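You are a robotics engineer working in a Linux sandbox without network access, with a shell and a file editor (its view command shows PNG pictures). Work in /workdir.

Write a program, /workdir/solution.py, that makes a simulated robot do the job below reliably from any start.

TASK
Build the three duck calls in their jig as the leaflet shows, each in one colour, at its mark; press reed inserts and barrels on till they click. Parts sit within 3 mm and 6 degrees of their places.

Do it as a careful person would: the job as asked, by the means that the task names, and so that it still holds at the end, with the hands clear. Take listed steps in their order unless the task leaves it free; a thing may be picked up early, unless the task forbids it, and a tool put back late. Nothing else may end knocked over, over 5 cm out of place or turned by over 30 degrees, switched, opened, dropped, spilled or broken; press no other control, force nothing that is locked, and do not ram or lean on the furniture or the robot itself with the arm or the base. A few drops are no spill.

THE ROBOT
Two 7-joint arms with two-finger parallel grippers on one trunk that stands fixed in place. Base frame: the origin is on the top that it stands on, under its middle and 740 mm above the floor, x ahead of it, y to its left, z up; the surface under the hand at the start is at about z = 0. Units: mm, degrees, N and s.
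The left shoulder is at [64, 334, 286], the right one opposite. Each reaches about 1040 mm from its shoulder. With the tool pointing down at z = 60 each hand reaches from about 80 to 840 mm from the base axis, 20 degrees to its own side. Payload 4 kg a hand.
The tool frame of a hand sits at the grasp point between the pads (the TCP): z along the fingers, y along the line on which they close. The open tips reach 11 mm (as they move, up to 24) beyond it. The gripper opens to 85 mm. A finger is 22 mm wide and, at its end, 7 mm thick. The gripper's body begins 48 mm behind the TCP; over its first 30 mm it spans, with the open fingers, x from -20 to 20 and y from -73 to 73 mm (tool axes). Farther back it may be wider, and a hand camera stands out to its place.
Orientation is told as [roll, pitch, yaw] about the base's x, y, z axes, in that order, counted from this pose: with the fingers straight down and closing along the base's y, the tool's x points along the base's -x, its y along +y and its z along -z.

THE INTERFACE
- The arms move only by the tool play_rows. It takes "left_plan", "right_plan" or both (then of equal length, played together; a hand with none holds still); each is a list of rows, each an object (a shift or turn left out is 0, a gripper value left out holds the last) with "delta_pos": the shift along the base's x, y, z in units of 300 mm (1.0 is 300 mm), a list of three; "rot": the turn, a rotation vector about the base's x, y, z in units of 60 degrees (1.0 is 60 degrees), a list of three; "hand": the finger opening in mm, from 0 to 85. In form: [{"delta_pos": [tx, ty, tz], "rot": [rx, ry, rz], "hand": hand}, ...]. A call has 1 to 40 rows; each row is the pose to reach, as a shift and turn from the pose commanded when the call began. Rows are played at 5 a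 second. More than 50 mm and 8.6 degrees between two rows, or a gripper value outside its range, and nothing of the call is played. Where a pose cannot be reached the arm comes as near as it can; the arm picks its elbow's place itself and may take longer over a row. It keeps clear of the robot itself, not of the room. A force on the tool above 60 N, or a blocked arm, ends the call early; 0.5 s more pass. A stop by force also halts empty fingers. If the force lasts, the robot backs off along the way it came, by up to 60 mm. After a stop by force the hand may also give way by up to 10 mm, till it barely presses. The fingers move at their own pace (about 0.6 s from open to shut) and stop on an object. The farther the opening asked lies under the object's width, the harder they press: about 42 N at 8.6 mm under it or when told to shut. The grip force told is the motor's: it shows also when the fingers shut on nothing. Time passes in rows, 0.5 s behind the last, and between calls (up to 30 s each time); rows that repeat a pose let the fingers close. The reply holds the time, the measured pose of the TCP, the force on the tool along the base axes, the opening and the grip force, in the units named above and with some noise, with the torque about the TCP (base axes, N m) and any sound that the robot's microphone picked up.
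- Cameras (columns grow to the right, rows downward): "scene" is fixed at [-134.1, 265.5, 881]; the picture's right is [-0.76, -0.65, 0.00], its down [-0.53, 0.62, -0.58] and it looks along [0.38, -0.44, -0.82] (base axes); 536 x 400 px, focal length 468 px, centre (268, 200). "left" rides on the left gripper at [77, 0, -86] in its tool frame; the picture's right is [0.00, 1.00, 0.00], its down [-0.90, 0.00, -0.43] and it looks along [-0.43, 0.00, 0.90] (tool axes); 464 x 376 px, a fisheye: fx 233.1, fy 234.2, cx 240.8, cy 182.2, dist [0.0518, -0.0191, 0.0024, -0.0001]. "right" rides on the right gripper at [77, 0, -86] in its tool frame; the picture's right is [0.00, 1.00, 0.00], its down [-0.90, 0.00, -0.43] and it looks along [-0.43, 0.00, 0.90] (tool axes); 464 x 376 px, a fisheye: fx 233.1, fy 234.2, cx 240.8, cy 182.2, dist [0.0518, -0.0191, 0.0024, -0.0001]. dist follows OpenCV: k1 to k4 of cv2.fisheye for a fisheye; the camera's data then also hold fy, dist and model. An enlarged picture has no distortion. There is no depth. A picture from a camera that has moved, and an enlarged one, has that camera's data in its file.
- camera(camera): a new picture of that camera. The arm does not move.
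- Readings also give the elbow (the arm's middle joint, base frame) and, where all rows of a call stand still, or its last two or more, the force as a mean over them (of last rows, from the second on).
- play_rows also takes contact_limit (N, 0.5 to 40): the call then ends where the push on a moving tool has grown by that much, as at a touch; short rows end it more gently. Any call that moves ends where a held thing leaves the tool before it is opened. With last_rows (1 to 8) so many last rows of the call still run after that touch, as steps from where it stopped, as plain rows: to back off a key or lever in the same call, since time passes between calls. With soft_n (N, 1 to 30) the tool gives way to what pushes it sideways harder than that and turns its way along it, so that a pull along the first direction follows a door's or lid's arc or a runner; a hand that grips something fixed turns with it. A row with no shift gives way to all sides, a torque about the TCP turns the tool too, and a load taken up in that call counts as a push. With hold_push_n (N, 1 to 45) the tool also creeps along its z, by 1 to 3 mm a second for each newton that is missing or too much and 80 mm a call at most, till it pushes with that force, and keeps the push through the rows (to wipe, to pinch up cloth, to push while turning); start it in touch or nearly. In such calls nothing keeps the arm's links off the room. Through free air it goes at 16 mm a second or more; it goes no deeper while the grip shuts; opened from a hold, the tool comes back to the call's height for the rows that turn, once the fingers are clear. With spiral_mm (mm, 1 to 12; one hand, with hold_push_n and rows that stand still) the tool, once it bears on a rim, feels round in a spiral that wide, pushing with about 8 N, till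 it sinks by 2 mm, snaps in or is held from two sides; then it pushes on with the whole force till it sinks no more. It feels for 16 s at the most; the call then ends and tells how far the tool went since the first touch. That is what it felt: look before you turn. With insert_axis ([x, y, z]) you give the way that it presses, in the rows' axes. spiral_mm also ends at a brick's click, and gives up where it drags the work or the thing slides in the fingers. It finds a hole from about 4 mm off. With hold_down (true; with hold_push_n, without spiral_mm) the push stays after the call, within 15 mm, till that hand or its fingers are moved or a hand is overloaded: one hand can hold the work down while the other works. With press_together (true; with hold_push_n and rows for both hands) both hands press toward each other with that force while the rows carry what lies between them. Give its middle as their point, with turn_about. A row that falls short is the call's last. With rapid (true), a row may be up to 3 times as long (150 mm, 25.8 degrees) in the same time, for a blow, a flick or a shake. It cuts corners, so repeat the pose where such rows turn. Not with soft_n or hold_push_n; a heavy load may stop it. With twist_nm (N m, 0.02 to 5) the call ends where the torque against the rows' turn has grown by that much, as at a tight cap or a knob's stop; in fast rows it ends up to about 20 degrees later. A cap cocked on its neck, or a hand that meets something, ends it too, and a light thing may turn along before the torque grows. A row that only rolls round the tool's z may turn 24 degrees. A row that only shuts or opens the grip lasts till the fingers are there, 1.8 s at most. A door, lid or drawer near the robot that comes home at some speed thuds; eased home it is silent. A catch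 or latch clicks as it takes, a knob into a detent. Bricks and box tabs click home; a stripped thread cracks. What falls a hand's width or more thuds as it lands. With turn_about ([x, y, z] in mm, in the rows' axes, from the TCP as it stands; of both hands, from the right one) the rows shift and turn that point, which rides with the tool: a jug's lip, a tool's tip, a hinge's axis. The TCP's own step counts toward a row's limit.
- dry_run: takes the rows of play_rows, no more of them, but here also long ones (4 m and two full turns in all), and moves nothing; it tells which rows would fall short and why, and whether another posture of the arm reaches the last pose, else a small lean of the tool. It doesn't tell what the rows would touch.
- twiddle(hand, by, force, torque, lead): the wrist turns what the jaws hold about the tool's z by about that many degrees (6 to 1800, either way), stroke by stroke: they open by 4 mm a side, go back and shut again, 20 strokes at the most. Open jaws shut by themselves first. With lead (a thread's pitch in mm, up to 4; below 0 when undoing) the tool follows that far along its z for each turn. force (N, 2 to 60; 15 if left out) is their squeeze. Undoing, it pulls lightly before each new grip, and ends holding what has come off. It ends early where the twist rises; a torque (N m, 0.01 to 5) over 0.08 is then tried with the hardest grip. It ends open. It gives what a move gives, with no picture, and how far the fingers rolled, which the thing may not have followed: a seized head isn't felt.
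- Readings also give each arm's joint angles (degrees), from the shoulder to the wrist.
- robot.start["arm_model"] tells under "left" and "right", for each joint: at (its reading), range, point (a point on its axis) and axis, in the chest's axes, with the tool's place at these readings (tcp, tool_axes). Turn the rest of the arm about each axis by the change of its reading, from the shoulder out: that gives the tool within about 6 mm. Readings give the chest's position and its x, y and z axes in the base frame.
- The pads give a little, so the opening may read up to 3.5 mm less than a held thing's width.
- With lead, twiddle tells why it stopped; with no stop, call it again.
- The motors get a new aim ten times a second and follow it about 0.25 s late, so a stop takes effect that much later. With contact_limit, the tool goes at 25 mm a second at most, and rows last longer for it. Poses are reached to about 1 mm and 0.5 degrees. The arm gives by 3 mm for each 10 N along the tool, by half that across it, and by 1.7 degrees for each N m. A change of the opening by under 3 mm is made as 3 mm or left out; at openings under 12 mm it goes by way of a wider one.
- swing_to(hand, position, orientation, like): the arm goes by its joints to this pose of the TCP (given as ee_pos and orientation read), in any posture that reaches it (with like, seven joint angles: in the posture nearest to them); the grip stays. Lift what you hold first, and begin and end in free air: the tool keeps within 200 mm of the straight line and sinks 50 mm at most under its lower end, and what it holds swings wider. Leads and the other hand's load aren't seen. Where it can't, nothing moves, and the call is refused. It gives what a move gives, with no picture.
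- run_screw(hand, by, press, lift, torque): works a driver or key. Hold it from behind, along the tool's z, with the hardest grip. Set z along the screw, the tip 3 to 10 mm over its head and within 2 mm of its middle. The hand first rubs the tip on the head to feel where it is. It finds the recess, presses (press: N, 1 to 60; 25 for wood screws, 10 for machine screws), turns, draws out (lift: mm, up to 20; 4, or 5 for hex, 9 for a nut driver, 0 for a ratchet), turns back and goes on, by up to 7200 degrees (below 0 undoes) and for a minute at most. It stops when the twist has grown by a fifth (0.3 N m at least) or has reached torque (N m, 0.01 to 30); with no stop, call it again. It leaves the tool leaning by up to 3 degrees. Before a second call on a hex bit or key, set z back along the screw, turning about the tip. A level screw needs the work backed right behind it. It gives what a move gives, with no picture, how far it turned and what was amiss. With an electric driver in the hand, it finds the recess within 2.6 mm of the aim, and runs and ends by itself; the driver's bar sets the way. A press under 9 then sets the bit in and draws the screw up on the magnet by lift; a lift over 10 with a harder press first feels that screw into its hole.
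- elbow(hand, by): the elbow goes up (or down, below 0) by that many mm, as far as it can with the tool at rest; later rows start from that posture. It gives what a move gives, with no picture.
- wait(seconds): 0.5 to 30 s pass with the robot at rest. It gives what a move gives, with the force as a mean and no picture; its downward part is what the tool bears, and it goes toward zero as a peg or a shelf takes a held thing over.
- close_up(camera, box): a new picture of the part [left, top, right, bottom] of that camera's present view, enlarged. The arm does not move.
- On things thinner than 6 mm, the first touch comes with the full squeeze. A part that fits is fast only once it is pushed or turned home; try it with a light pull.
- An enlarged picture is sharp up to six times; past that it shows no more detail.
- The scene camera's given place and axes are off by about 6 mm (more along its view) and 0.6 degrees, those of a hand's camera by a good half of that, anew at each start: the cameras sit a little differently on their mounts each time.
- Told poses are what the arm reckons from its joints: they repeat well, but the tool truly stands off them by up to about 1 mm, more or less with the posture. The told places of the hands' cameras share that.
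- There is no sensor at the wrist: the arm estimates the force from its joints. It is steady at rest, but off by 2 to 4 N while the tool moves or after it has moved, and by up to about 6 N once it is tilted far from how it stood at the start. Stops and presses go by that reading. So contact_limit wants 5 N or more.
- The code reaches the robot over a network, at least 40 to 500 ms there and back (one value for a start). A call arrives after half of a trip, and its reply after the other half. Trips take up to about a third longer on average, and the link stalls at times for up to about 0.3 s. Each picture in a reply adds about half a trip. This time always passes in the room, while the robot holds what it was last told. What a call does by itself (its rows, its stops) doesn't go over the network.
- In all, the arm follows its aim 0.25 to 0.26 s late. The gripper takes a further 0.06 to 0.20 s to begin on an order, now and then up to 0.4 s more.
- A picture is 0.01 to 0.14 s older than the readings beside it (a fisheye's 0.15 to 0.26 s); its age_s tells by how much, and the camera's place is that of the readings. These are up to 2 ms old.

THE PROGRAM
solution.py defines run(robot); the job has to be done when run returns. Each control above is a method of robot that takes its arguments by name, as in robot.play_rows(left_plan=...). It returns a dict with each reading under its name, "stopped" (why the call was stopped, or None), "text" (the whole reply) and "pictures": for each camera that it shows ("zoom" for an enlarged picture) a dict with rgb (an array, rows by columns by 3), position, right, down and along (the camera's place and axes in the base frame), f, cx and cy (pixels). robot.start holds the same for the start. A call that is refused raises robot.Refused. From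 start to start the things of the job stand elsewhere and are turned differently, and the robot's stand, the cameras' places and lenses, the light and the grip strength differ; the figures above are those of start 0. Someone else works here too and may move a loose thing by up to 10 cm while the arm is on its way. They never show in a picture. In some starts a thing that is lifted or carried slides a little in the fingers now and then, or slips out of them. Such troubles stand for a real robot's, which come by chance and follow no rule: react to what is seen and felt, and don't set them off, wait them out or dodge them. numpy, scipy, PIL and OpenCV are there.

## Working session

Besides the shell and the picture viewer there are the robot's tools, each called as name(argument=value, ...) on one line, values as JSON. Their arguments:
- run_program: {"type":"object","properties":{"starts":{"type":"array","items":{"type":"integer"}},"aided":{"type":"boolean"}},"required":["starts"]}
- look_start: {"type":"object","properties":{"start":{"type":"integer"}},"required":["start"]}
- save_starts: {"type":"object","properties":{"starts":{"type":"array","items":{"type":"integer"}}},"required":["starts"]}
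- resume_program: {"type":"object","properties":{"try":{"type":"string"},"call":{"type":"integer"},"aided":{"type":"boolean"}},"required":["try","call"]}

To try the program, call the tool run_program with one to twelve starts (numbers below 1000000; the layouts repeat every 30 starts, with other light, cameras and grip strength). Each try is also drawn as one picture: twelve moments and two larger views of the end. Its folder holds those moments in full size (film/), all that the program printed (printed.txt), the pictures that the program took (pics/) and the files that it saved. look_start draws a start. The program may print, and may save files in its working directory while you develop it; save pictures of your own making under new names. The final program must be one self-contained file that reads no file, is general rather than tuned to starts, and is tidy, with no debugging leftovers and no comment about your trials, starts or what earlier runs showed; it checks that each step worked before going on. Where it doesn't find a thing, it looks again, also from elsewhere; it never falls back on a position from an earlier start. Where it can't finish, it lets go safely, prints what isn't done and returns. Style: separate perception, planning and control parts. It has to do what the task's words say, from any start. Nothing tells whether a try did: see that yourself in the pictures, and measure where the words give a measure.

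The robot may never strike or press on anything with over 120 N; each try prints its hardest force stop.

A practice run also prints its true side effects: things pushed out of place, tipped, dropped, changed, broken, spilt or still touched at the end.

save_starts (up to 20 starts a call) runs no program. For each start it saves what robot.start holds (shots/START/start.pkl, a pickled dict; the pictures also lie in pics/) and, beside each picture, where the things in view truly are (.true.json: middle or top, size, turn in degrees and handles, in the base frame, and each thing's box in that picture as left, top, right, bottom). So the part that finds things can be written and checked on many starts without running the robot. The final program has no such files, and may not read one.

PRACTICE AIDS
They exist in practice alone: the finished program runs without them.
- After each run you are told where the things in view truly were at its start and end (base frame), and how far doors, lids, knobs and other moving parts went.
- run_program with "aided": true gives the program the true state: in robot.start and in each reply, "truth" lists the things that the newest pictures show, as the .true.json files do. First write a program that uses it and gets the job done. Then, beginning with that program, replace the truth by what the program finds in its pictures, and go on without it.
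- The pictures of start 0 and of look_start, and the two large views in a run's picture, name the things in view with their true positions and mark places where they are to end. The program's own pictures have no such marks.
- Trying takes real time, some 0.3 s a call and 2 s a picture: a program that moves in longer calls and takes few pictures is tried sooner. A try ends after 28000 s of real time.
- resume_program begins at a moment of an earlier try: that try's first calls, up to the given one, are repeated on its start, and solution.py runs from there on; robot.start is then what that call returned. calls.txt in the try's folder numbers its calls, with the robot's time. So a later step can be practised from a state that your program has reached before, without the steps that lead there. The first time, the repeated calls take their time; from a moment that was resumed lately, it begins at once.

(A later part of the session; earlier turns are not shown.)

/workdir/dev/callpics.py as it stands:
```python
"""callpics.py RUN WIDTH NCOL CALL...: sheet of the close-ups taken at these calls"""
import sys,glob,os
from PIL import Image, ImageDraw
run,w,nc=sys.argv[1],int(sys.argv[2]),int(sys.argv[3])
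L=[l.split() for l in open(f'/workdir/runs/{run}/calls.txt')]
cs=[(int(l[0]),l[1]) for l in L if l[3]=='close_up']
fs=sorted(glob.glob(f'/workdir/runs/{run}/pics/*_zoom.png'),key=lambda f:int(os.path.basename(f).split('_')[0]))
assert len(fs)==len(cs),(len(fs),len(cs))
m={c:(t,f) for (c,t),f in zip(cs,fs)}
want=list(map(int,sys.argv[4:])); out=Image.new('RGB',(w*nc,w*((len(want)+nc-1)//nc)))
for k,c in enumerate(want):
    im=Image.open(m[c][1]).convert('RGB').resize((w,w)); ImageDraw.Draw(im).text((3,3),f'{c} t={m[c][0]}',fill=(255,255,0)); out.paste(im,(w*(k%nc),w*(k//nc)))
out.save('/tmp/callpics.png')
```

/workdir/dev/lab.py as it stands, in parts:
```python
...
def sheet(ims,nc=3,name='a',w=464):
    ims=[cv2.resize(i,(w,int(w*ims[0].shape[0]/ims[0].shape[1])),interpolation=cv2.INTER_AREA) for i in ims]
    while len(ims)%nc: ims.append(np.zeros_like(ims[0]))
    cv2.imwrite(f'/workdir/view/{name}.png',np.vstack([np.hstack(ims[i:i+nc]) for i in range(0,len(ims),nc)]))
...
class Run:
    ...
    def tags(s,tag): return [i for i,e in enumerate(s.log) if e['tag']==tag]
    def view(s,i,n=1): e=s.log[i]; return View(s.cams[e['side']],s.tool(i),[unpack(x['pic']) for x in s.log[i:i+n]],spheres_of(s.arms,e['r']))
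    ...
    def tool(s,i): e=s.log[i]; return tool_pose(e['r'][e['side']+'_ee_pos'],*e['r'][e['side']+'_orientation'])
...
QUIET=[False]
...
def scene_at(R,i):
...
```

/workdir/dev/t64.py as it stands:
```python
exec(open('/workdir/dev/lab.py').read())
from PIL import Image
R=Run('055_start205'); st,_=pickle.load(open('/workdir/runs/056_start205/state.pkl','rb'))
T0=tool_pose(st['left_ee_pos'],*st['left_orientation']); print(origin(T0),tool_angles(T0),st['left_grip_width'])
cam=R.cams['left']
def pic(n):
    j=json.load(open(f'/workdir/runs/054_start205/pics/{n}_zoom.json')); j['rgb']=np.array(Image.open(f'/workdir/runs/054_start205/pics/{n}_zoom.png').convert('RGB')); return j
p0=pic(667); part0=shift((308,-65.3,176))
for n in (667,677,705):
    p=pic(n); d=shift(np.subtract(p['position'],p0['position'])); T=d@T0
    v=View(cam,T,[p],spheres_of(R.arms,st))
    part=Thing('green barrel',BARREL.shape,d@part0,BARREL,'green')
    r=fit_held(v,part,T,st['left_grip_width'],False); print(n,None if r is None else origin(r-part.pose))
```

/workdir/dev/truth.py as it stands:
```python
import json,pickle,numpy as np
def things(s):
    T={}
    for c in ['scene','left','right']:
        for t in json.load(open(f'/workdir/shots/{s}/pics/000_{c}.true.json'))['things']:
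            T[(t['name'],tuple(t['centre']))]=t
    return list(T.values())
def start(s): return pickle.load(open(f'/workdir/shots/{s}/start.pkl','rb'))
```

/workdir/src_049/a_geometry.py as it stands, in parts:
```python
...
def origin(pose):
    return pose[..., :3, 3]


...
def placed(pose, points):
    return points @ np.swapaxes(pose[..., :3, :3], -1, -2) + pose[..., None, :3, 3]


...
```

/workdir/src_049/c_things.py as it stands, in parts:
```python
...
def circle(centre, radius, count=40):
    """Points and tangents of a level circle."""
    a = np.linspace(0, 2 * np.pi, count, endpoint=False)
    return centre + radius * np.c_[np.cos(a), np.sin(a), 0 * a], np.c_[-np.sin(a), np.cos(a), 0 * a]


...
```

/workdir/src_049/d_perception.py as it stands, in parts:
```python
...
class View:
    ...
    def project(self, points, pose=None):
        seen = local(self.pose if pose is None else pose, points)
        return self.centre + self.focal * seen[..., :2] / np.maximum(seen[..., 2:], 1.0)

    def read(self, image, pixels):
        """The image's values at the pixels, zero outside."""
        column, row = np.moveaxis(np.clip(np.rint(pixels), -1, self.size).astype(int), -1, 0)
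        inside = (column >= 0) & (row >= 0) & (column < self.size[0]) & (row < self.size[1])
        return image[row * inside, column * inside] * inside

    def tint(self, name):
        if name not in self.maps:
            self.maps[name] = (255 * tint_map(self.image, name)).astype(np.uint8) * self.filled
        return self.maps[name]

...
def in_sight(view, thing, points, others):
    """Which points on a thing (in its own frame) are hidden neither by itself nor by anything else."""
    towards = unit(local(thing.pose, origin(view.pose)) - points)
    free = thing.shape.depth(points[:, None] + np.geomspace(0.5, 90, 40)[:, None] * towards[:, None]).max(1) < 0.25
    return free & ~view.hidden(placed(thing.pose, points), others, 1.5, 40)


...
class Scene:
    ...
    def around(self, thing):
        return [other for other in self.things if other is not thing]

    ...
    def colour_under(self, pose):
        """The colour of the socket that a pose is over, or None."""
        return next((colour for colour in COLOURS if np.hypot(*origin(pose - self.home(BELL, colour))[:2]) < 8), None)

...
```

```bash
cd /workdir; python3 dev/callpics.py 054_start205 480 4 605 614 623 651; cat dev/lab.py dev/footer.py; cat runs/054_start205/printed.txt; python3 dev/t64.py 2>&1 | tail -12
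```

```text
import sys,time,glob,pickle,json; sys.path.insert(0,'/workdir/dev')
from truth import *
exec(''.join(open(f).read() for f in sorted(glob.glob('/workdir/src/[a-g]_*.py'))))
np.set_printoptions(precision=2,suppress=True,linewidth=170)
_s=open('/workdir/dev/plantest.py').read(); exec(_s[_s.index('def truthworld'):_s.index("if __name__")])
def truth_of(s):
    s%=30; return truthworld({(t['name'],tuple(t['centre'])):t for u in (s,s+30) if u<50 for t in things(u)}.values())
def unpack(p): p=dict(p); p['rgb']=cv2.imdecode(p['rgb'],1); return p
def rgb_of(v):
    a,b,l=(v.image+[*v.camera.table,np.log(150)]).transpose(2,0,1); g=l-.3*a+.1*b
    return (np.clip(np.exp(np.dstack([g-b,g,g+a]))-6,0,255)*v.filled[...,None]).astype(np.uint8)
def sheet(ims,nc=3,name='a',w=464):
    ims=[cv2.resize(i,(w,int(w*ims[0].shape[0]/ims[0].shape[1])),interpolation=cv2.INTER_AREA) for i in ims]
    while len(ims)%nc: ims.append(np.zeros_like(ims[0]))
    cv2.imwrite(f'/workdir/view/{name}.png',np.vstack([np.hstack(ims[i:i+nc]) for i in range(0,len(ims),nc)]))
def spheres_of(arms,r):
    C,R=rod_spheres([*MAST,*(rod for h in SIDES for rod in arms[h].rods(np.array(r[h+'_joint angles']))[:4])])
    for h in SIDES:
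        S=hand_spheres(r[h+'_grip_width']); C=np.vstack([C,placed(tool_pose(r[h+'_ee_pos'],*r[h+'_orientation']),S[:,:3])]); R=np.r_[R,S[:,3]]
    return C,R
def load_survey(run):
    st,out=pickle.load(open(run+'/survey.pkl','rb')); cams={h:Camera(h,st) for h in SIDES}; arms={h:ArmModel(h,st) for h in SIDES}
    for h in SIDES: cams[h].learn_table([unpack(p) for k,p,r in out if k==h])
    return [View(cams[out[i][0]],[unpack(p) for k,p,r in out[i:i+6]],spheres_of(arms,out[i][2])) for i in range(0,48,6)],cams
def draw(v,things,im=None,others=()):
    im=rgb_of(v) if im is None else im
    for t in things:
        for p in visible_edges(v,t,[o for o in others if o is not t]).pixels: cv2.circle(im,(p*16).astype(int),9,(255,0,255),-1,cv2.LINE_AA,4)
    return im
def note(*a): print(*[round(float(v), 2) if isinstance(v, (float, np.floating)) else v for v in a])
class Run:
    def __init__(s,d):
        s.start,s.log=pickle.load(open(glob.glob(f'/workdir/runs/{d}*')[0]+'/log.pkl','rb')); s.arms={h:ArmModel(h,s.start) for h in SIDES}; s.cams={h:Camera(h,s.start) for h in SIDES}
        for e in s.log:
            if 'table' in e: s.cams[e['side']].table=e['table']; s.cams[e['side']].correction=e['corr']
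    def tags(s,tag): return [i for i,e in enumerate(s.log) if e['tag']==tag]
    def view(s,i,n=1): e=s.log[i]; return View(s.cams[e['side']],s.tool(i),[unpack(x['pic']) for x in s.log[i:i+n]],spheres_of(s.arms,e['r']))
    def survey(s,first=0): return [s.view(i,6) for i in range(first,first+48,6)]
    def tool(s,i): e=s.log[i]; return tool_pose(e['r'][e['side']+'_ee_pos'],*e['r'][e['side']+'_orientation'])
    def rgb(s,i): return unpack(s.log[i]['pic'])['rgb'][:,:,::-1].copy()
    def things(s,i):
        sh={'leaflet':LEAFLET,'jig':JIG,'block':BLOCK,**{k.name:k.shape for k in KINDS}}; kk={k.name:k for k in KINDS}
        return [Thing(n,sh[n.split()[-1]],p,kk.get(n.split()[-1]),n.split()[0]) for n,p in s.log[i]['things']]
QUIET=[False]
def note(*a):
    if not QUIET[0]: print(*[round(float(v), 2) if isinstance(v, (float, np.floating)) else v for v in a])
def gray(m): return cv2.cvtColor(m,cv2.COLOR_GRAY2BGR)
def survey_run(d,first=0):
    R=Run(d)
    for h in SIDES:
        if R.cams[h].table is None: R.cams[h].learn_table([unpack(e['pic']) for e in R.log[:48] if e['side']==h])
    return R
def recal(R):
    out={}
    for i in R.tags('fingers'):
        side=R.log[i]['side']; idx=[k for k in R.tags('jig') if R.log[k]['side']==side][:4]
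        if not idx or side in out: continue
        R.cams[side].correction=np.eye(4); jig=[t for t in R.things(idx[0]) if t.name=='jig'][0]
        out[side]=calibrate(R.cams[side],jig,[R.view(k) for k in idx],Thing('f',FINGER_FACES,R.tool(i)),R.view(i))
    return out
def scene_at(R,i):
    e=R.log[i]; S=Scene(); S.sockets=e['sockets']
    for t in R.things(i):
        if t.name=='leaflet': S.leaflet=t; t.berth=8
        if t.name=='jig': S.jig=t
        if t.name=='reed block': S.block=t
    for p,(pose,pr) in zip(S.parts,e['parts']): p.pose,p.pressed=pose,pr
    S.calls={c:[S.parts[k] for k in v] for c,v in e['calls'].items()}
    return S
def groups(R,prefix):
    out=[]
    for i,e in enumerate(R.log):
        if e['tag'].startswith(prefix):
            if out and out[-1][-1]==i-1 and R.log[i-1]['tag']==e['tag'] and (not prefix.startswith('study') or len(out[-1])<4): out[-1].append(i)
            else: out.append([i])
    return out
def first_plan(J,k,c):
    return next(((p,*o) for p in J.candidates(k,c) for o in J.options(p,c,0,False) if o[0]),(None,)*3)


import pickle, traceback, time
np.set_printoptions(precision=2, suppress=True, linewidth=200)
LOG = []; NOTES = open('notes.txt', 'w'); DROP = 0.0; MODES = ['lift', 'route', 'route', 'route', 'hover']; DROP_KINDS = ('bell', 'band', 'insert', 'barrel')
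def note(*a): print(*[round(float(v), 2) if isinstance(v, (float, np.floating)) else v for v in a], file=NOTES, flush=True)
_look, _run, _carry, _sight = Rig.look, run, Errand.carry, Errand.sight
def zoom(self, box):
    r = self.link.call("close_up", camera=self.side, box=[int(v) for v in box]); p = r["pictures"]["zoom"]
    q = dict(p); q['rgb'] = cv2.imencode('.png', p['rgb'])[1]
    LOG.append(dict(side=self.side, pic=q, truth=r.get('truth'), r={k: v for k, v in self.link.readings.items() if k not in ('pictures', 'text', 'truth')}, tag='tile')); return p
def look(self, hand, points, tag=''):
    v = _look(self, hand, points, tag); S = self.planner.scene
    LOG[-1].update(tag=tag, table=v.camera.table, corr=v.camera.correction, things=[(t.name, t.pose.copy()) for t in S.things], calls={c: [S.parts.index(p) for p in k] for c, k in S.calls.items()},
                   parts=[(None if p.pose is None else p.pose.copy(), p.pressed) for p in S.parts], sockets=S.sockets)
    if tag in ('pick', 'hover', 'done') or LOG[-2]['tag'] != tag: note('pic', len(LOG) - 1, tag, 't', self.link.readings['clock'])
    return v
Hand.zoom, Rig.look = zoom, look
DROPPED = set()
def drop(e, poses, mode):
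    e.hand.move(*poses, step=28, rest=0, opening=e.plan.hold.width + 7); e.hand.set_fingers(e.plan.hold.width + 7); e.hand.set_fingers(0)
    note('DROP', mode, origin(e.pose)); raise Trouble('dropped on purpose')
def carry(e):
    key = id(e.part); e.mode = None
    if key not in DROPPED and e.kind.name in DROP_KINDS and RANDOM.random() < DROP:
        DROPPED.add(key); e.mode = RANDOM.choice(MODES)
    if e.mode in ('lift', 'route'):
        hand, route = e.hand, e.plan.route; hand.go(shift(25 * Z) @ hand.pose, step=10, rest=0)
        if e.mode == 'lift': drop(e, [shift(20 * Z) @ hand.pose], 'lift')
        k = RANDOM.integers(0, 12); hand.go(at_height(hand.pose, origin(route[0])[2]), *route[1:k + 1], step=28, rest=0); drop(e, route[k + 1:k + 3], f'route{k}')
    _carry(e)
def sight(e):
    if getattr(e, 'mode', None) == 'hover':
        e.hand.go(e.tool_for(at_height(e.plan.goal, e.kind.entry + RANDOM.uniform(10, HOVER))), step=15, rest=0); drop(e, [e.hand.pose], 'hover')
    if getattr(e, 'mode', None) == 'near':
        a = RANDOM.uniform(0, 2 * np.pi); d = np.array([np.cos(a), np.sin(a), 0]); r = RANDOM.uniform(8, 50)
        T = shift(r * d) @ e.tool_for(at_height(e.plan.goal, e.kind.entry + RANDOM.uniform(15, HOVER)))
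        e.hand.go(at_height(T, origin(e.hand.pose)[2]), T, step=15, rest=0); drop(e, [shift(6 * Z) @ e.hand.pose], 'near')
    return _sight(e)
Errand.carry, Errand.sight = carry, sight
def run(robot):
    global RANDOM
    RANDOM = np.random.default_rng(int(robot.start['pictures']['left']['rgb'].sum()))
    try: _run(robot)
    except Exception: note(traceback.format_exc()); print(traceback.format_exc()[-200:])
    pickle.dump((dict(robot.start), LOG), open('log.pkl', 'wb'))
green call: the green barrel isn't where it was
green call: the green barrel isn't home
green call: the green barrel isn't home
green call: the green barrel isn't where it was
Not done: the green call lacks its barrel.
[318.3 -58.1 215.3] [  -0.3  -54.7 -149.3] 32.9
held 0.31[ 0.2 -0.9 -0. ] 0.25[ 0.1 -1.3 -5.1] 0.20[ 0.  -1.4 -5.1] 0.22[ 0.1 -1.1 -7. ]
swing 0.35 0.43 23.75
667 [-0.66  0.65 -0.01]
held 0.33[ 0.  -1.   0.1] 0.17[ 0.  -1.4 -4.9] 0.18[-0.  -0.3 -5.6] 0.15[-0.  -0.2 -5.6]
swing 0.33 0.42 0.42
677 [-0.53  0.84  0.1 ]
held 0.37[ 0.6 -1.   0. ] 0.21[ 0.1 -0.9 -5. ] 0.21[ 0.1 -0.9 -5.2] 0.25[ 0.1 -0.9 -6.1]
swing 0.38 0.45 2.22
705 [-1.04  0.5   0.  ]
```

View /tmp/callpics.png

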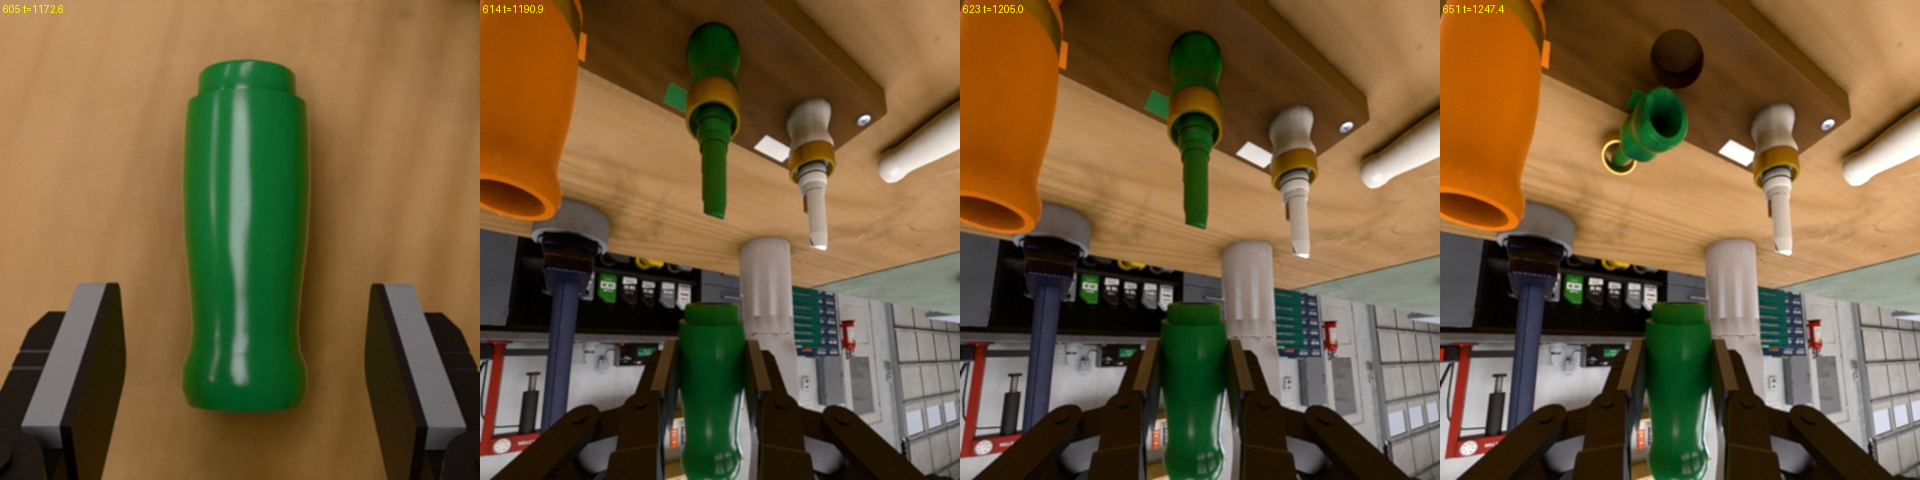

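```bash
cd /workdir; python3 dev/t63.py | cut -c1-250; cat > dev/t65.py <<'E'
import glob,numpy as np,collections
B=collections.defaultdict(list)
for f in sorted(glob.glob('/workdir/runs/0[345]*/notes.txt')):
    k=None
    for l in open(f):
        if l.startswith('=='): k=l.split()[2]
        elif l.startswith('bell ') and k:
            try: B[k].append(float(l.split()[1]))
            except: pass
for k,v in B.items(): print(k,len(v),np.percentile(v,[0,1,2,5,25,50]).round(2))
E
python3 dev/t65.py; ls -d runs/05[0-2]* runs/04[3-9]* | tr '\n' ' '; ls runs/05[0-2]*/log.pkl
```

```text
bell 226 lowerings [(0, 1), (1, 224), (4, 1)]
band 224 lowerings [(1, 224)]
insert 216 lowerings [(1, 215), (2, 1)]
barrel 231 lowerings [(0, 2), (1, 228), (3, 1)]
angle pct [2.5 3.7 5.3 6.6 9.5]
034_start60 [196] [[0.46, 0.54, 5.46]] [(-0.56, 'True')]
034_start65 [187] [[0.57, 0.59, 6.66]] [(-0.57, 'True')]
035_start80 [139] [[0.53, 0.64, 9.39]] [(-0.71, 'True')]
035_start82 [142] [[0.49, 0.56, 7.03]] [(-0.4, 'True')]
035_start83 [126] [[0.6, 0.63, 7.69]] [(-0.9, 'True')]
035_start87 [137] [[0.59, 0.64, 5.01]] [(-1.24, 'True')]
035_start89 [196] [[0.62, 0.66, 6.51]] [(-2.39, 'True')]
036_start75 [112] [[0.19, 0.3, 108.31]] []
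042_start102 [249, 250] [[0.59, 0.55, 4.8], [0.55, 0.6, 2.52]] [(23.73, 'False'), (25.44, 'False'), (0.46, 'True')]
042_start107 [138] [[0.38, 0.47, 11.05]] [(-1.44, 'True')]
042_start109 [126] [[0.64, 0.7, 6.1]] [(-0.55, 'True')]
042_start111 [126] [[0.59, 0.69, 5.54]] [(-0.33, 'True')]
042_start113 [126] [[0.49, 0.59, 9.64]] [(-0.13, 'True')]
043_start114 [128] [[0.53, 0.65, 5.01]] [(-0.45, 'True')]
043_start114 [139] [[0.46, 0.71, 5.72]] [(-5.07, 'True')]
043_start117 [695] [[0.62, 0.64, 5.66]] [(-0.95, 'True')]
043_start118 [191] [[0.53, 0.63, 7.28]] [(-0.46, 'True')]
043_start120 [250] [[0.54, 0.57, 7.1]] [(0.12, 'True')]
043_start121 [274, 275] [[0.49, 0.58, 13.59], [0.47, 0.65, 13.04]] [(16.47, 'False')]
043_start123 [126] [[0.59, 0.66, 8.06]] [(-0.78, 'True')]
043_start123 [190] [[0.55, 0.64, 5.03]] [(-4.23, 'True')]
045_start130 [620] [[0.54, 0.66, 5.03]] [(-0.62, 'True')]
048_start134 [190] [[0.15, 0.39, 6.15]] []
048_start137 [141] [[0.59, 0.71, 5.3]] [(-0.75, 'True')]
048_start141 [187] [[0.65, 0.73, 5.86]] [(-0.17, 'True')]
048_start142 [131] [[0.53, 0.62, 6.59]] [(-0.6, 'True')]
050_start151 [361] [[0.57, 0.61, 5.7]] [(0.6, 'True')]
052_start143 [183] [[0.6, 0.65, 5.41]] [(-0.32, 'True')]
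052_start151 [135] [[0.4, 0.47, 11.26]] [(-0.6, 'True')]
band 275 [0.36 0.39 0.41 0.45 0.54 0.6 ]
insert 271 [0.41 0.44 0.47 0.5  0.62 0.68]
barrel 279 [0.   0.   0.   0.   0.38 0.5 ]
runs/043_start114 runs/043_start115 runs/043_start116 runs/043_start117 runs/043_start118 runs/043_start119 runs/043_start120 runs/043_start121 runs/043_start122 runs/043_start123 runs/043_start124 runs/043_start125 runs/044_start117 runs/045_start126 runs/045_start127 runs/045_start128 runs/045_start129 runs/045_start130 runs/045_start131 runs/046_start132 runs/046_start133 runs/047_start132 runs/047_start133 runs/048_start134 runs/048_start135 runs/048_start136 runs/048_start137 runs/048_start138 runs/048_start139 runs/048_start140 runs/048_start141 runs/048_start142 runs/048_start143 runs/048_start144 runs/048_start145 runs/049_start146 runs/049_start147 runs/049_start148 runs/049_start149 runs/049_start150 runs/049_start151 runs/049_start152 runs/049_start153 runs/049_start154 runs/049_start155 runs/049_start156 runs/049_start157 runs/050_start151 runs/051_start0 runs/052_start108 runs/052_start114 runs/052_start121 runs/052_start143 runs/052_start151 runs/052_start176 runs/050_start151/log.pkl
runs/052_start108/log.pkl
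runs/052_start114/log.pkl
runs/052_start121/log.pkl
runs/052_start143/log.pkl
runs/052_start151/log.pkl
runs/052_start176/log.pkl
```

```bash
cd /workdir; cat src/e_planning.py; cat dev/final.py dev/ed.py
```

```text
# ======================================================================================
# Planning
# ======================================================================================

HIGH = 350.0         # height at which an empty hand is clear of everything on the table
BACK_OFF = 65.0      # the straight stretch along the fingers, before and after a grasp
TIP_PAST_AXIS = 8.0  # how far the fingertips reach past the axis of a part
PALM_ROOM = 55.0     # how far a part may reach from the grip towards the palm
MIN_SLACK = 7.0      # degrees to keep from a joint's limit
SWIVELS = np.array([0.0, -20, 20, -40, 40])  # of the elbow
SHUT = Hold(0, 0, 0)
ROLLS = ((8, 32), (2, 20), (-4, 10))  # how far behind a part's top the fingertips touch it, and their stroke


@dataclass
class Transfer:
    """How one hand takes a part to its goal."""
    side: str
    posture: np.ndarray  # at the entry, high above the part
    grip: np.ndarray     # the tool's pose in the part's frame
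    route: np.ndarray    # tool poses from above the part to above its goal
    goal: np.ndarray     # the part's pose at the end
    hold: Hold
    cost: float


def grip_poses(part, hold, spin, lean):
    """The tool's poses in a part's frame: spun about the part's axis, and leaning from it about the closing line.

    Also tells for each whether the part's foot stays clear of the palm.
    """
    kind, cos, sin = part.kind, np.abs(np.cos(np.radians(lean))), np.abs(np.sin(np.radians(lean)))
    under_palm, from_foot = (PALM_ROOM - kind.shape.radius * sin) / np.maximum(cos, 1e-3), np.abs(lean) > 90
    height = np.maximum(hold.floor + TIP_PAST_AXIS * cos + PAD_HALF_WIDTH * sin, (kind.shape.length - under_palm) * ~from_foot)
    grips = (shift(height[:, None] * Z) @ tool_pose(np.zeros(3), pitch=lean, yaw=spin)
             @ shift((TIP_PAST_AXIS - fingertip(hold.width)) * Z))
    # Where the table is in the way, the pads' lowest corners take the part, nearer to its foot.
    excess = np.maximum(TIP_PAST_AXIS * sin + PAD_HALF_WIDTH * cos + 1.5 - kind.lying[0], 0) * part.lying
    return shift(excess[:, None] * (part.pose[2, :3] - 2 * Z)) @ grips, ~from_foot | (height < under_palm)


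def backed_off(pose, distance=BACK_OFF):
    return pose @ shift(-distance * Z)


def legs(poses, counts):
    """Straight paths through stacks of poses; the first pose is left out."""
    return np.stack([blend(a, b, t) for a, b, n in zip(poses, poses[1:], counts) for t in np.arange(1, n + 1) / n], 1)


def routes(first, last, spin, pivot, curved, steps=12):
    """Paths from first to last that turn the tool by spin, straight or in an arc about pivot."""
    a, b = origin(first) - pivot, origin(last) - pivot
    sweep = np.where(curved, wrap(heading(b) - heading(a)), 0.0)
    b = (turn(Z, -sweep)[:, :3, :3] @ b[..., None])[..., 0]
    tilt = rotvec_between(first, turn(Z, -spin) @ last)
    return np.stack([moved_to(turn(Z, t * spin) @ twist(t * tilt) @ first,
                              pivot + (turn(Z, t * sweep)[:, :3, :3] @ (a + t * (b - a))[..., None])[..., 0])
                     for t in np.linspace(0, 1, steps + 1)], 1)


class Planner:
    """Chooses hands, grips, postures and routes that keep clear of everything known."""

    def __init__(self, arms, scene):
        self.arms, self.scene = arms, scene
        self.random = np.random.default_rng(0)
        self.parked = {side: self.hover_posture(side, tool_pose((190, 620 * arm.outward, 380), yaw=-60 * arm.outward))
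                       for side, arm in arms.items()}

    def hover_posture(self, side, pose):
        arm = self.arms[side]
        options = arm.solve(np.tile(pose, (len(SWIVELS), 1, 1)), SWIVELS)
        return options[np.argmin(np.abs(SWIVELS) / 40 + np.maximum(0, 25 - arm.slack(options)))]

    def room(self, centres, radii, rods, ignore=()):
        """The least gap between spheres and the things and rods, for each set of spheres."""
        gap = np.full(centres.shape[:-1], np.inf)
        low = centres[..., 2] - radii < 330
        for thing in self.scene.things:
            if thing not in ignore:
                gap[low] = np.minimum(gap[low], thing.distance(centres[low]))
        for start, end, radius in rods:
            gap = np.minimum(gap, rod_distance(centres, start, end, radius + 8))
        return (gap - radii).min(-1)

    def other_arm(self, side):
        other = SIDES[1 - SIDES.index(side)]
        return self.arms[other].rods(self.parked[other])

    def hand_room(self, side, poses, opening, ignore=()):
        hand = hand_spheres(opening)
        centres, radii = placed(poses, hand[:, :3]), hand[:, 3]
        rods = [*MAST, *self.other_arm(side), *self.arms[side].rods(self.parked[side])[:2]]
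        table = (centres[..., 2] - radii)[..., radii > 5].min(-1) - 4
        return np.minimum(self.room(centres, radii, rods, ignore), table)

    def link_room(self, side, q):
        centres, radii = self.arms[side].link_spheres(q)
        return self.room(centres, radii, [*MAST, *self.other_arm(side)])

    def swing_room(self, side, q, start=None):
        """The least room of the arm on its swing to each posture, from a start or from where it is parked."""
        start = self.parked[side] if start is None else start
        way = start + np.linspace(0, 1, 12)[1:-1, None] * (q[..., None, :] - start)
        poses = self.arms[side].pose(way)
        poses = at_height(poses, np.maximum(origin(poses)[..., 2], HIGH))
        return np.minimum(self.hand_room(side, poses, 85), self.link_room(side, way)).min(-1)

    def strain(self, side, q, path):
        """A cost for postures along paths: infinite where the arm can't follow."""
        arm = self.arms[side]
        slack = arm.slack(q).min(1)
        miss = np.linalg.norm(origin(arm.pose(q)) - origin(path), axis=-1).max(1)
        cost = np.maximum(0, 25 - slack) / 6 + np.maximum(0, 45 - q[..., 3].min(1)) / 10
        return np.where((slack > MIN_SLACK) & (miss < 3) & (q[..., 3].min(1) > 20), cost, np.inf)

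    @staticmethod
    def crowding(room):
        return np.where(room > 0, np.maximum(0, 16 - room) / 4, np.inf)

    def viewpoint(self, side, place, lean, yaw):
        """A cost, a high posture and the poses under it from which to see a place; or None."""
        arm = self.arms[side]
        outward = unit((place - arm.shoulder) * (1, 1, 0))
        aim = shift(place) @ twist(lean * np.cross(Z, outward)) @ tool_pose(np.zeros(3), yaw=yaw)
        high, low = (backed_off(aim, (z - place[2]) / np.cos(np.radians(lean))) @ shift(x * X)
                     for z, x in ((HIGH, 35), (max(190, place[2] + 110), 10)))
        path, q = legs([high[None], low[None]], [5]), self.hover_posture(side, high)
        cost = (self.strain(side, arm.track(q[None], path), path)[0]
                + abs(q[2]) / 60 + abs(np.sin(np.radians(yaw))) + abs(lean) / 10)
        if np.isinf(cost) or min(self.hand_room(side, high, 85), self.link_room(side, q), self.swing_room(side, q)) < 0:
            return None
        return (cost, q, [high, low]) if self.hand_room(side, path, 85).min() > 10 else (cost + 2, q, [high])

    def viewpoints(self, side, place):
        """A cost and two ways to see a place, from opposite sides if possible. The hand leans only where it has to."""
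        found = []
        for leans in ((0,), (30, -30)):
            found += [(yaw, *way) for lean in leans for yaw in np.arange(0, 360, 20.0)
                      if (way := self.viewpoint(side, place, lean, yaw))]
            if len(found) > 3:
                break
        pairs = [(a[1] + b[1] - abs(wrap(a[0] - b[0])) / 30, [a[2:], b[2:]]) for a, b in itertools.combinations(found, 2)]
        return min(pairs, key=lambda pair: pair[0], default=(np.inf, [way[2:] for way in found]))

    @staticmethod
    def attitudes(part, awkward):
        """The spins and leans of the grips worth trying, and how little each is liked; awkward ones are a last resort."""
        level = heading(part.pose[2, :3])
        if part.upright:
            spins = (0, 180) if part.kind.keyed and not awkward else level + np.arange(0, 360, 30)
            spin, lean = np.reshape(np.meshgrid(spins, np.arange(-60, 61, 15) if awkward else np.arange(-30, 31, 15)), (2, -1))
            return spin, lean, np.maximum(lean / 5, -lean / 8)
        if part.upside_down:
            spin, lean = np.reshape(np.meshgrid(np.arange(0, 360, 30), (-145, -130, -115, 115, 130, 145)), (2, -1))
            return spin, lean, np.abs(np.abs(lean) - 135) / 10
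        leans = (45, 60, 75, 90, 110, 130, 145) if awkward else (35, 45, 55, 65)
        lean, flipped = np.reshape(np.meshgrid(leans, (0, 1)), (2, -1))
        camera_under = np.where(flipped, lean < 90, lean > 90)
        costs = np.abs(lean - (80 if awkward else 45)) / 10 + 3 * camera_under
        return level + 180 * (1 - flipped), lean * (2 * flipped - 1), costs

    def stacked_with(self, part, *poses):
        """A part, and the others on the axes of the poses: the fingers work closely around these."""
        return [part, *(thing for thing in self.scene.things if thing.kind and thing.upright and any(
            np.hypot(*origin(thing.pose - pose)[:2]) < 8 for pose in poses))]

    def approaches(self, side, part, grips, costs, opening):
        """For each way to reach the part: the grip's index, the postures at entry and grasp, and a cost."""
        arm, grasps = self.arms[side], part.pose @ grips
        above = backed_off(grasps)
        path = legs([grasps, grasps, above, arm.raised(above, HIGH)], (1, 4, 6))
        costs = costs + self.crowding(self.hand_room(side, path, opening, self.stacked_with(part, part.pose)).min(1))
        index = np.repeat(np.flatnonzero(np.isfinite(costs)), len(SWIVELS))
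        if not len(index):
            return index, None, None, None
        swivel = np.resize(SWIVELS, len(index))
        q = arm.track(arm.solve(grasps[index], swivel), path[index])
        costs = (costs[index] + np.abs(swivel) / 50 + self.strain(side, q, path[index])
                 + self.crowding(self.link_room(side, q).min(1)))
        best = np.argsort(costs)[:min(40, np.isfinite(costs).sum())]
        best = best[self.swing_room(side, q[best, -1]) > 0]
        return index[best], q[best, -1], q[best, 0], costs[best]

    def transfer(self, part, goals, awkward=False, variety=0.0, hold=None):
        """The best way to bring a part to one of the goals, or None. With variety, less liked ways get their turn."""
        hold = hold or part.kind.holds[0]
        hold = replace(hold, opening=hold.width + 8) if awkward else hold
        spin, lean, costs = self.attitudes(part, awkward)
        grips, fitting = grip_poses(part, hold, spin, lean)
        costs = np.where(fitting, costs, np.inf)
        found = [self.transfer_by(side, part, goals, hold, grips, costs + self.random.uniform(0, variety, len(costs)))
                 for side in SIDES]
        return min(filter(None, found), key=lambda plan: plan.cost, default=None)

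    def resting_places(self, part):
        """Poses in which to put a part down on the freest spots within easy reach: as it is, or on its side if upside down."""
        spots = lattice(np.arange(240, 481, 30), np.arange(-480, 481, 30), (20,))
        spots = spots[np.all([np.hypot(*(spots - arm.shoulder).T[:2]) > 270 for arm in self.arms.values()], axis=0)]
        room = np.min([thing.distance(spots) for thing in self.scene.around(part)], axis=0)
        merit = np.minimum(room, 130) - 0.05 * np.linalg.norm(spots - part.middle, axis=1)
        spots = spots[best_apart(part.shape, shift(spots), merit * (room > 55), 4, 90)] * (1, 1, 0)
        spins = turn(Z, np.arange(0, 360, 30.0))
        stance = stances(part.kind, True)[0] @ spins if part.upside_down else shift(-part.middle * (1, 1, 0)) @ settled(part)
        return (shift(spots)[:, None, None] @ spins[:, None] @ stance).reshape(-1, 4, 4)

    def supposing(self, part, pose, plan):
        """The result of some planning, if a part were at another pose."""
        actual, part.pose = part.pose, pose
        result, part.pose = plan(), actual
        return result

    def detour(self, part, goals, variety=0.0):
        """A way to put a part down somewhere from where it can be brought to the goals, or None."""
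        places, found = self.resting_places(part), []
        ways = [(False, None), *((True, hold) for hold in part.kind.holds[:1 if part.upright else None])]
        while len(places) and len(found) < 4:
            plan = next(filter(None, (self.transfer(part, places, awkward, variety, hold) for awkward, hold in ways)), None)
            if plan is None:
                break
            onward = self.supposing(part, plan.goal, lambda: self.transfer(part, goals))
            if onward:
                found.append((-plan.cost - 2 * onward.cost, plan))
            alike = ((np.linalg.norm(origin(places - plan.goal), axis=1) < 85)
                     & (angle_between(axis_of(places), axis_of(plan.goal)) < 50))
            places = places[~alike]
        return best_of(found)[1]

    def stroke(self, part, way, distance):
        """The best way to move a lying part under the shut fingertips, or None: it is dragged lengthwise or rolled sideways."""
        rolling = abs(way @ axis_of(part.pose)) < 0.5 and not part.kind.keyed
        strokes, yaws = (ROLLS, (0, 180)) if rolling else (((0, distance), (-3, distance - 3)), (0, 90, 180, 270))
        leans = (0, -20, 20, -35, 35, -48, 48, -58, 58)
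        behind, length, yaw, lean = np.array([(*stroke, yaw, lean) for stroke in strokes for yaw in yaws for lean in leans]).T
        tips = part.middle + (part.shape.radius + 6 * np.abs(np.sin(np.radians(lean))))[:, None] * Z - behind[:, None] * way
        touches = shift(tips) @ tool_pose(np.zeros(3), roll=lean, yaw=heading(way) + yaw) @ shift(-fingertip(0) * Z)
        ends = shift(length[:, None] * way) @ touches
        path = legs([touches, ends, backed_off(ends)], (8, 2))
        found = []
        for side in SIDES:
            costs = self.crowding(self.hand_room(side, path, 0, [part]).min(1)) + np.abs(lean) / 10 - length / 5
            index, entries, starts, costs = self.approaches(side, part, inverse(part.pose) @ touches, costs, 0)
            if len(index):
                q = self.arms[side].track(starts, path[index])
                costs = costs + self.strain(side, q, path[index]) + self.crowding(self.link_room(side, q).min(1))
                best, i = costs.argmin(), index[costs.argmin()]
                goal = shift(length[i] / (2 if rolling else 1) * way) @ part.pose
                found.append(Transfer(side, entries[best], inverse(part.pose) @ touches[i],
                                      np.array([touches[i], ends[i]]), goal, SHUT, costs[best]))
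        return min((plan for plan in found if np.isfinite(plan.cost)), key=lambda plan: plan.cost, default=None)

    def way_out(self, part, goals):
        """A stroke that moves a lying part towards the nearest place where it can be taken, or else has more room; or None."""
        def gap(points):
            return min(thing.distance(points).min() for thing in self.scene.around(part))

        along = unit(axis_of(part.pose) * (1, 1, 0))
        roomier = [(gap(part.middle[None]) + 5, None)]
        for distance, way in itertools.product((20, 40, 65, 100), (np.cross(Z, along), np.cross(along, Z), along, -along)):
            poses = shift(np.linspace(10, distance, 10)[:, None] * way) @ part.pose
            if gap(placed(poses, part.shape.core)) > 1 and (plan := self.stroke(part, way, distance)):
                if self.supposing(part, poses[-1], lambda: self.transfer(part, goals) or self.detour(part, goals)):
                    return plan
                roomier.append((gap(part.at(poses[-1]).middle[None]), plan))
        return best_of(roomier)[1]

    def transfer_by(self, side, part, goals, hold, grips, costs):
        near = self.stacked_with(part, part.pose, goals[0])
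        arm, kind = self.arms[side], part.kind
        index, entries, starts, costs = self.approaches(side, part, grips, costs, hold.opening)
        if not len(index):
            return None
        places = goals[None] @ grips[index][:, None]
        level = np.abs(places[..., 2, 1]) < 0.2
        leaving = np.stack([places, backed_off(places, BACK_OFF / 2), backed_off(places), shift(40 * Z) @ places], 2)
        costs = np.where(level, costs[:, None], np.inf)
        costs[level] += self.crowding(self.hand_room(side, leaving[level], hold.opening, near).min(1))
        tallest = max((placed(thing.pose, thing.shape.hull)[:, 2].max()
                       for thing in self.scene.around(part) if thing.kind), default=0)
        low = max(tallest, kind.entry) + 30
        best = None
        for curved, foot, surcharge in ((False, low, 0), (True, low, 0.3), (True, 300, 2)):
            pick, goal = np.nonzero(costs + surcharge < (best.cost if best else np.inf))
            grasps, ends = part.pose @ grips[index[pick]], places[pick, goal]
            spin = wrap(heading(ends[:, :3, 1]) - heading(grasps[:, :3, 1]))
            both = np.r_[np.arange(len(spin)), np.flatnonzero(np.abs(spin) > 90)]
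            spin = np.r_[spin, (spin - 360 * np.sign(spin))[both[len(spin):]]]
            cost = costs[pick, goal][both] + surcharge + np.abs(spin) / 240
            keep = np.argsort(cost)[:300]
            if not len(keep):
                continue
            spin, cost, (pick, goal, grasps, ends) = spin[keep], cost[keep], (v[both[keep]] for v in (pick, goal, grasps, ends))
            height = foot + origin(ends)[:, 2] - origin(goals[goal])[:, 2]
            route = routes(at_height(grasps, height), at_height(ends, height), spin, arm.shoulder * (1, 1, 0), curved)
            away = backed_off(ends)
            path = np.concatenate([legs([grasps, route[:, 0]], [5]), route[:, 1:],
                                   legs([route[:, -1], ends, away, arm.raised(away, HIGH)], (4, 2, 4))], 1)
            q = arm.track(starts[pick], path)
            cost = cost + self.strain(side, q, path)
            for i in np.argsort(cost)[:min(40, np.isfinite(cost).sum())]:
                if best and cost[i] >= best.cost:
                    break
                grip = grips[index[pick[i]]]
                load = placed(route[i] @ inverse(grip), np.linspace(0, kind.shape.length, 5)[:, None] * Z)
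                room = min(self.hand_room(side, path[i], hold.opening, near).min(), self.link_room(side, q[i]).min(),
                           self.room(load, np.full(5, kind.shape.radius), MAST, near).min())
                total = cost[i] + float(self.crowding(room)) / 2
                if total < (best.cost if best else np.inf):
                    best = Transfer(side, entries[pick[i]], grip, route[i], goals[goal[i]], hold, total)
        return best
"""Build the clean solution.py from src/."""
import glob,re,ast,subprocess
s=''.join(open(f).read() for f in sorted(glob.glob('/workdir/src/[a-g]_*.py')))
s=''.join(l for l in s.splitlines(True) if not re.match(r'\s*(if [^:]*: )?note\(',l))
s=re.sub(r', tag=("[^"]*"( \+ part\.name)?)','',s)
s=re.sub(r', "(fingers|pick|hover|done)"\)',')',s).replace('points, tag)','points)')
assert 'note' not in s and not re.search(r'\btag\b',s)
open('/workdir/solution.py','w').write(s)
T=ast.parse(s); names=[]
for n in ast.walk(T):
    if isinstance(n,(ast.FunctionDef,ast.ClassDef)): names.append(n.name)
for n in T.body:
    if isinstance(n,ast.Assign): names+=[t.id for x in n.targets for t in ast.walk(x) if isinstance(t,ast.Name)]
print('unused:',[n for n in set(names) if len(re.findall(r'\b'+n+r'\b',s))<2 and not n.startswith('__')])
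for f in ast.walk(T):
    if isinstance(f,ast.FunctionDef):
        N=[n for n in ast.walk(f) if isinstance(n,ast.Name)]
        u=({n.id for n in N if isinstance(n.ctx,ast.Store)}|{a.arg for a in f.args.args})-{n.id for n in N if isinstance(n.ctx,ast.Load)}
        u={x for x in u if not x.startswith('_') and x!='self'}
        if u: print('unused in',f.name,u)
L=s.splitlines(); print(len(L),'lines; longer than 120/130/140:',*[sum(len(l)>k for l in L) for k in (120,130,140)])
def sub(f,*pairs):
    p='/workdir/src/'+f; s=open(p).read()
    for a,b in pairs:
        assert a in s,a
        s=s.replace(a,b)
    open(p,'w').write(s)
def between(f,a,b,new):
    p='/workdir/src/'+f; s=open(p).read(); i=s.index(a); j=s.index(b,i) if b else len(s)
    open(p,'w').write(s[:i]+new+s[j:])
```

```bash
cd /workdir; ls runs/*/log.pkl | wc -l; cat > dev/t66.py <<'E'
exec(open('/workdir/dev/t63.py').read().split("if __name__")[0])
for k in ('bell','band','insert','barrel'):
    S=[(r['run'],s,len(r['low'])) for r in rows if r['kind']==k and r['act']=='put_on' for s in r['sw'][:1]]
    old=[x for x in S if x[1][1]>x[1][0]+0.1 and x[1][2]>12 or x[1][0]<0.24]
    new=[x for x in S if (x[1][1]>x[1][0]+0.05 and x[1][2]>10 or x[1][0]<0.24) and x not in old]
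    print(k,len(S),'old',len(old),'new extra',len(new),new[:12])
E
python3 dev/t66.py
cat > dev/t67.py <<'E'
exec(open('/workdir/dev/lab.py').read())
import collections
QUIET[0]=True
out=collections.defaultdict(list)
t0=time.time()
for f in sorted(glob.glob('/workdir/runs/*/log.pkl'))[::-1]:
    if time.time()-t0>200: break
    try: R=Run(f.split('/')[3])
    except Exception as e: continue
    for i in R.tags('hover'):
        e=R.log[i]
        if 'parts' not in e: continue
        S=scene_at(R,i); T=R.tool(i)
        held=min((p for p in S.loose if p.pose is not None),key=lambda p:np.linalg.norm(p.middle-origin(T)))
        col=S.colour_under(held.pose)
        if col is None or not S.calls[col]: continue
        v=R.view(i); bell=S.calls[col][0]; others=S.around(bell)
        pts=bell.shape.patches['own']; pts=pts[in_sight(v,bell,pts,others)]
        px=v.project(placed(bell.pose,pts)); m=v.read(v.tint(col),px)[v.read(v.filled,px)>0]/255
        out[held.kind.name,col].append((float(m.mean()) if len(m) else np.nan,len(m),f.split('/')[3],i))
for k,v in sorted(out.items()):
    g=sorted(x for x in v if x[1]>=5); print(k,len(v),'n pct',np.percentile([x[1] for x in v],[5,25,50,95]),[(round(a,2),n) for a,n,_,_ in g[:5]])
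E
python3 dev/t67.py
```

```text
136
bell 226 old 0 new extra 1 [('045_start130', [0.27, 0.33, 106.06], 1)]
band 224 old 0 new extra 0 []
insert 216 old 0 new extra 2 [('035_start83', [0.41, 0.52, 10.31], 1), ('042_start110', [0.37, 0.43, 11.92], 1)]
barrel 231 old 2 new extra 3 [('042_start107', [0.38, 0.47, 11.05], 1), ('043_start121', [0.49, 0.58, 13.59], 1), ('052_start151', [0.4, 0.47, 11.26], 1)]
('band', 'green') 114 n pct [21. 22. 23. 26.] [(0.74, 22), (0.8, 27), (0.82, 24), (0.83, 22), (0.83, 24)]
('band', 'orange') 114 n pct [21. 22. 22. 25.] [(0.85, 22), (0.88, 22), (0.89, 24), (0.9, 21), (0.91, 22)]
('band', 'white') 111 n pct [22. 22. 24. 26.] [(0.39, 26), (0.42, 24), (0.43, 26), (0.44, 26), (0.45, 24)]
('barrel', 'green') 114 n pct [ 0.   15.25 17.   20.  ] [(0.54, 8), (0.66, 5), (0.75, 7), (0.75, 11), (0.79, 11)]
('barrel', 'orange') 111 n pct [ 6. 16. 17. 19.] [(0.83, 6), (0.86, 7), (0.89, 9), (0.89, 9), (0.89, 9)]
('barrel', 'white') 117 n pct [ 5.8 12.  17.  19. ] [(0.0, 17), (0.3, 18), (0.3, 17), (0.31, 9), (0.31, 17)]
('insert', 'green') 111 n pct [10. 10. 10. 18.] [(0.75, 10), (0.8, 10), (0.8, 10), (0.83, 20), (0.85, 20)]
('insert', 'orange') 112 n pct [10. 10. 10. 13.] [(0.9, 10), (0.9, 10), (0.9, 10), (0.9, 10), (0.9, 10)]
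('insert', 'white') 114 n pct [10.  10.  10.  18.7] [(0.4, 20), (0.4, 16), (0.42, 10), (0.44, 20), (0.46, 13)]
```

```bash
cd /workdir; cat >> dev/t67.py <<'E'
g=sorted(x for x in out['barrel','white'] if x[1]>=5)[:4]; print(g)
ims=[]
for a,n,r,i in g:
    R=Run(r); S=scene_at(R,i); im=R.rgb(i); v=R.view(i); bell=S.calls['white'][0]; pts=bell.shape.patches['own']; pts=pts[in_sight(v,bell,pts,S.around(bell))]
    for p in v.project(placed(bell.pose,pts)): cv2.circle(im,tuple(int(x) for x in p),1,(255,0,255),-1)
    ims.append(im)
sheet(ims,4)
E
python3 dev/t67.py | tail -1
```

```text
[(0.0, 17, '032_start75', 404), (0.2984749455337691, 18, '032_start74', 370), (0.2991926182237601, 17, '029_start0', 316), (0.3119825708061002, 9, '032_start77', 194)]
```

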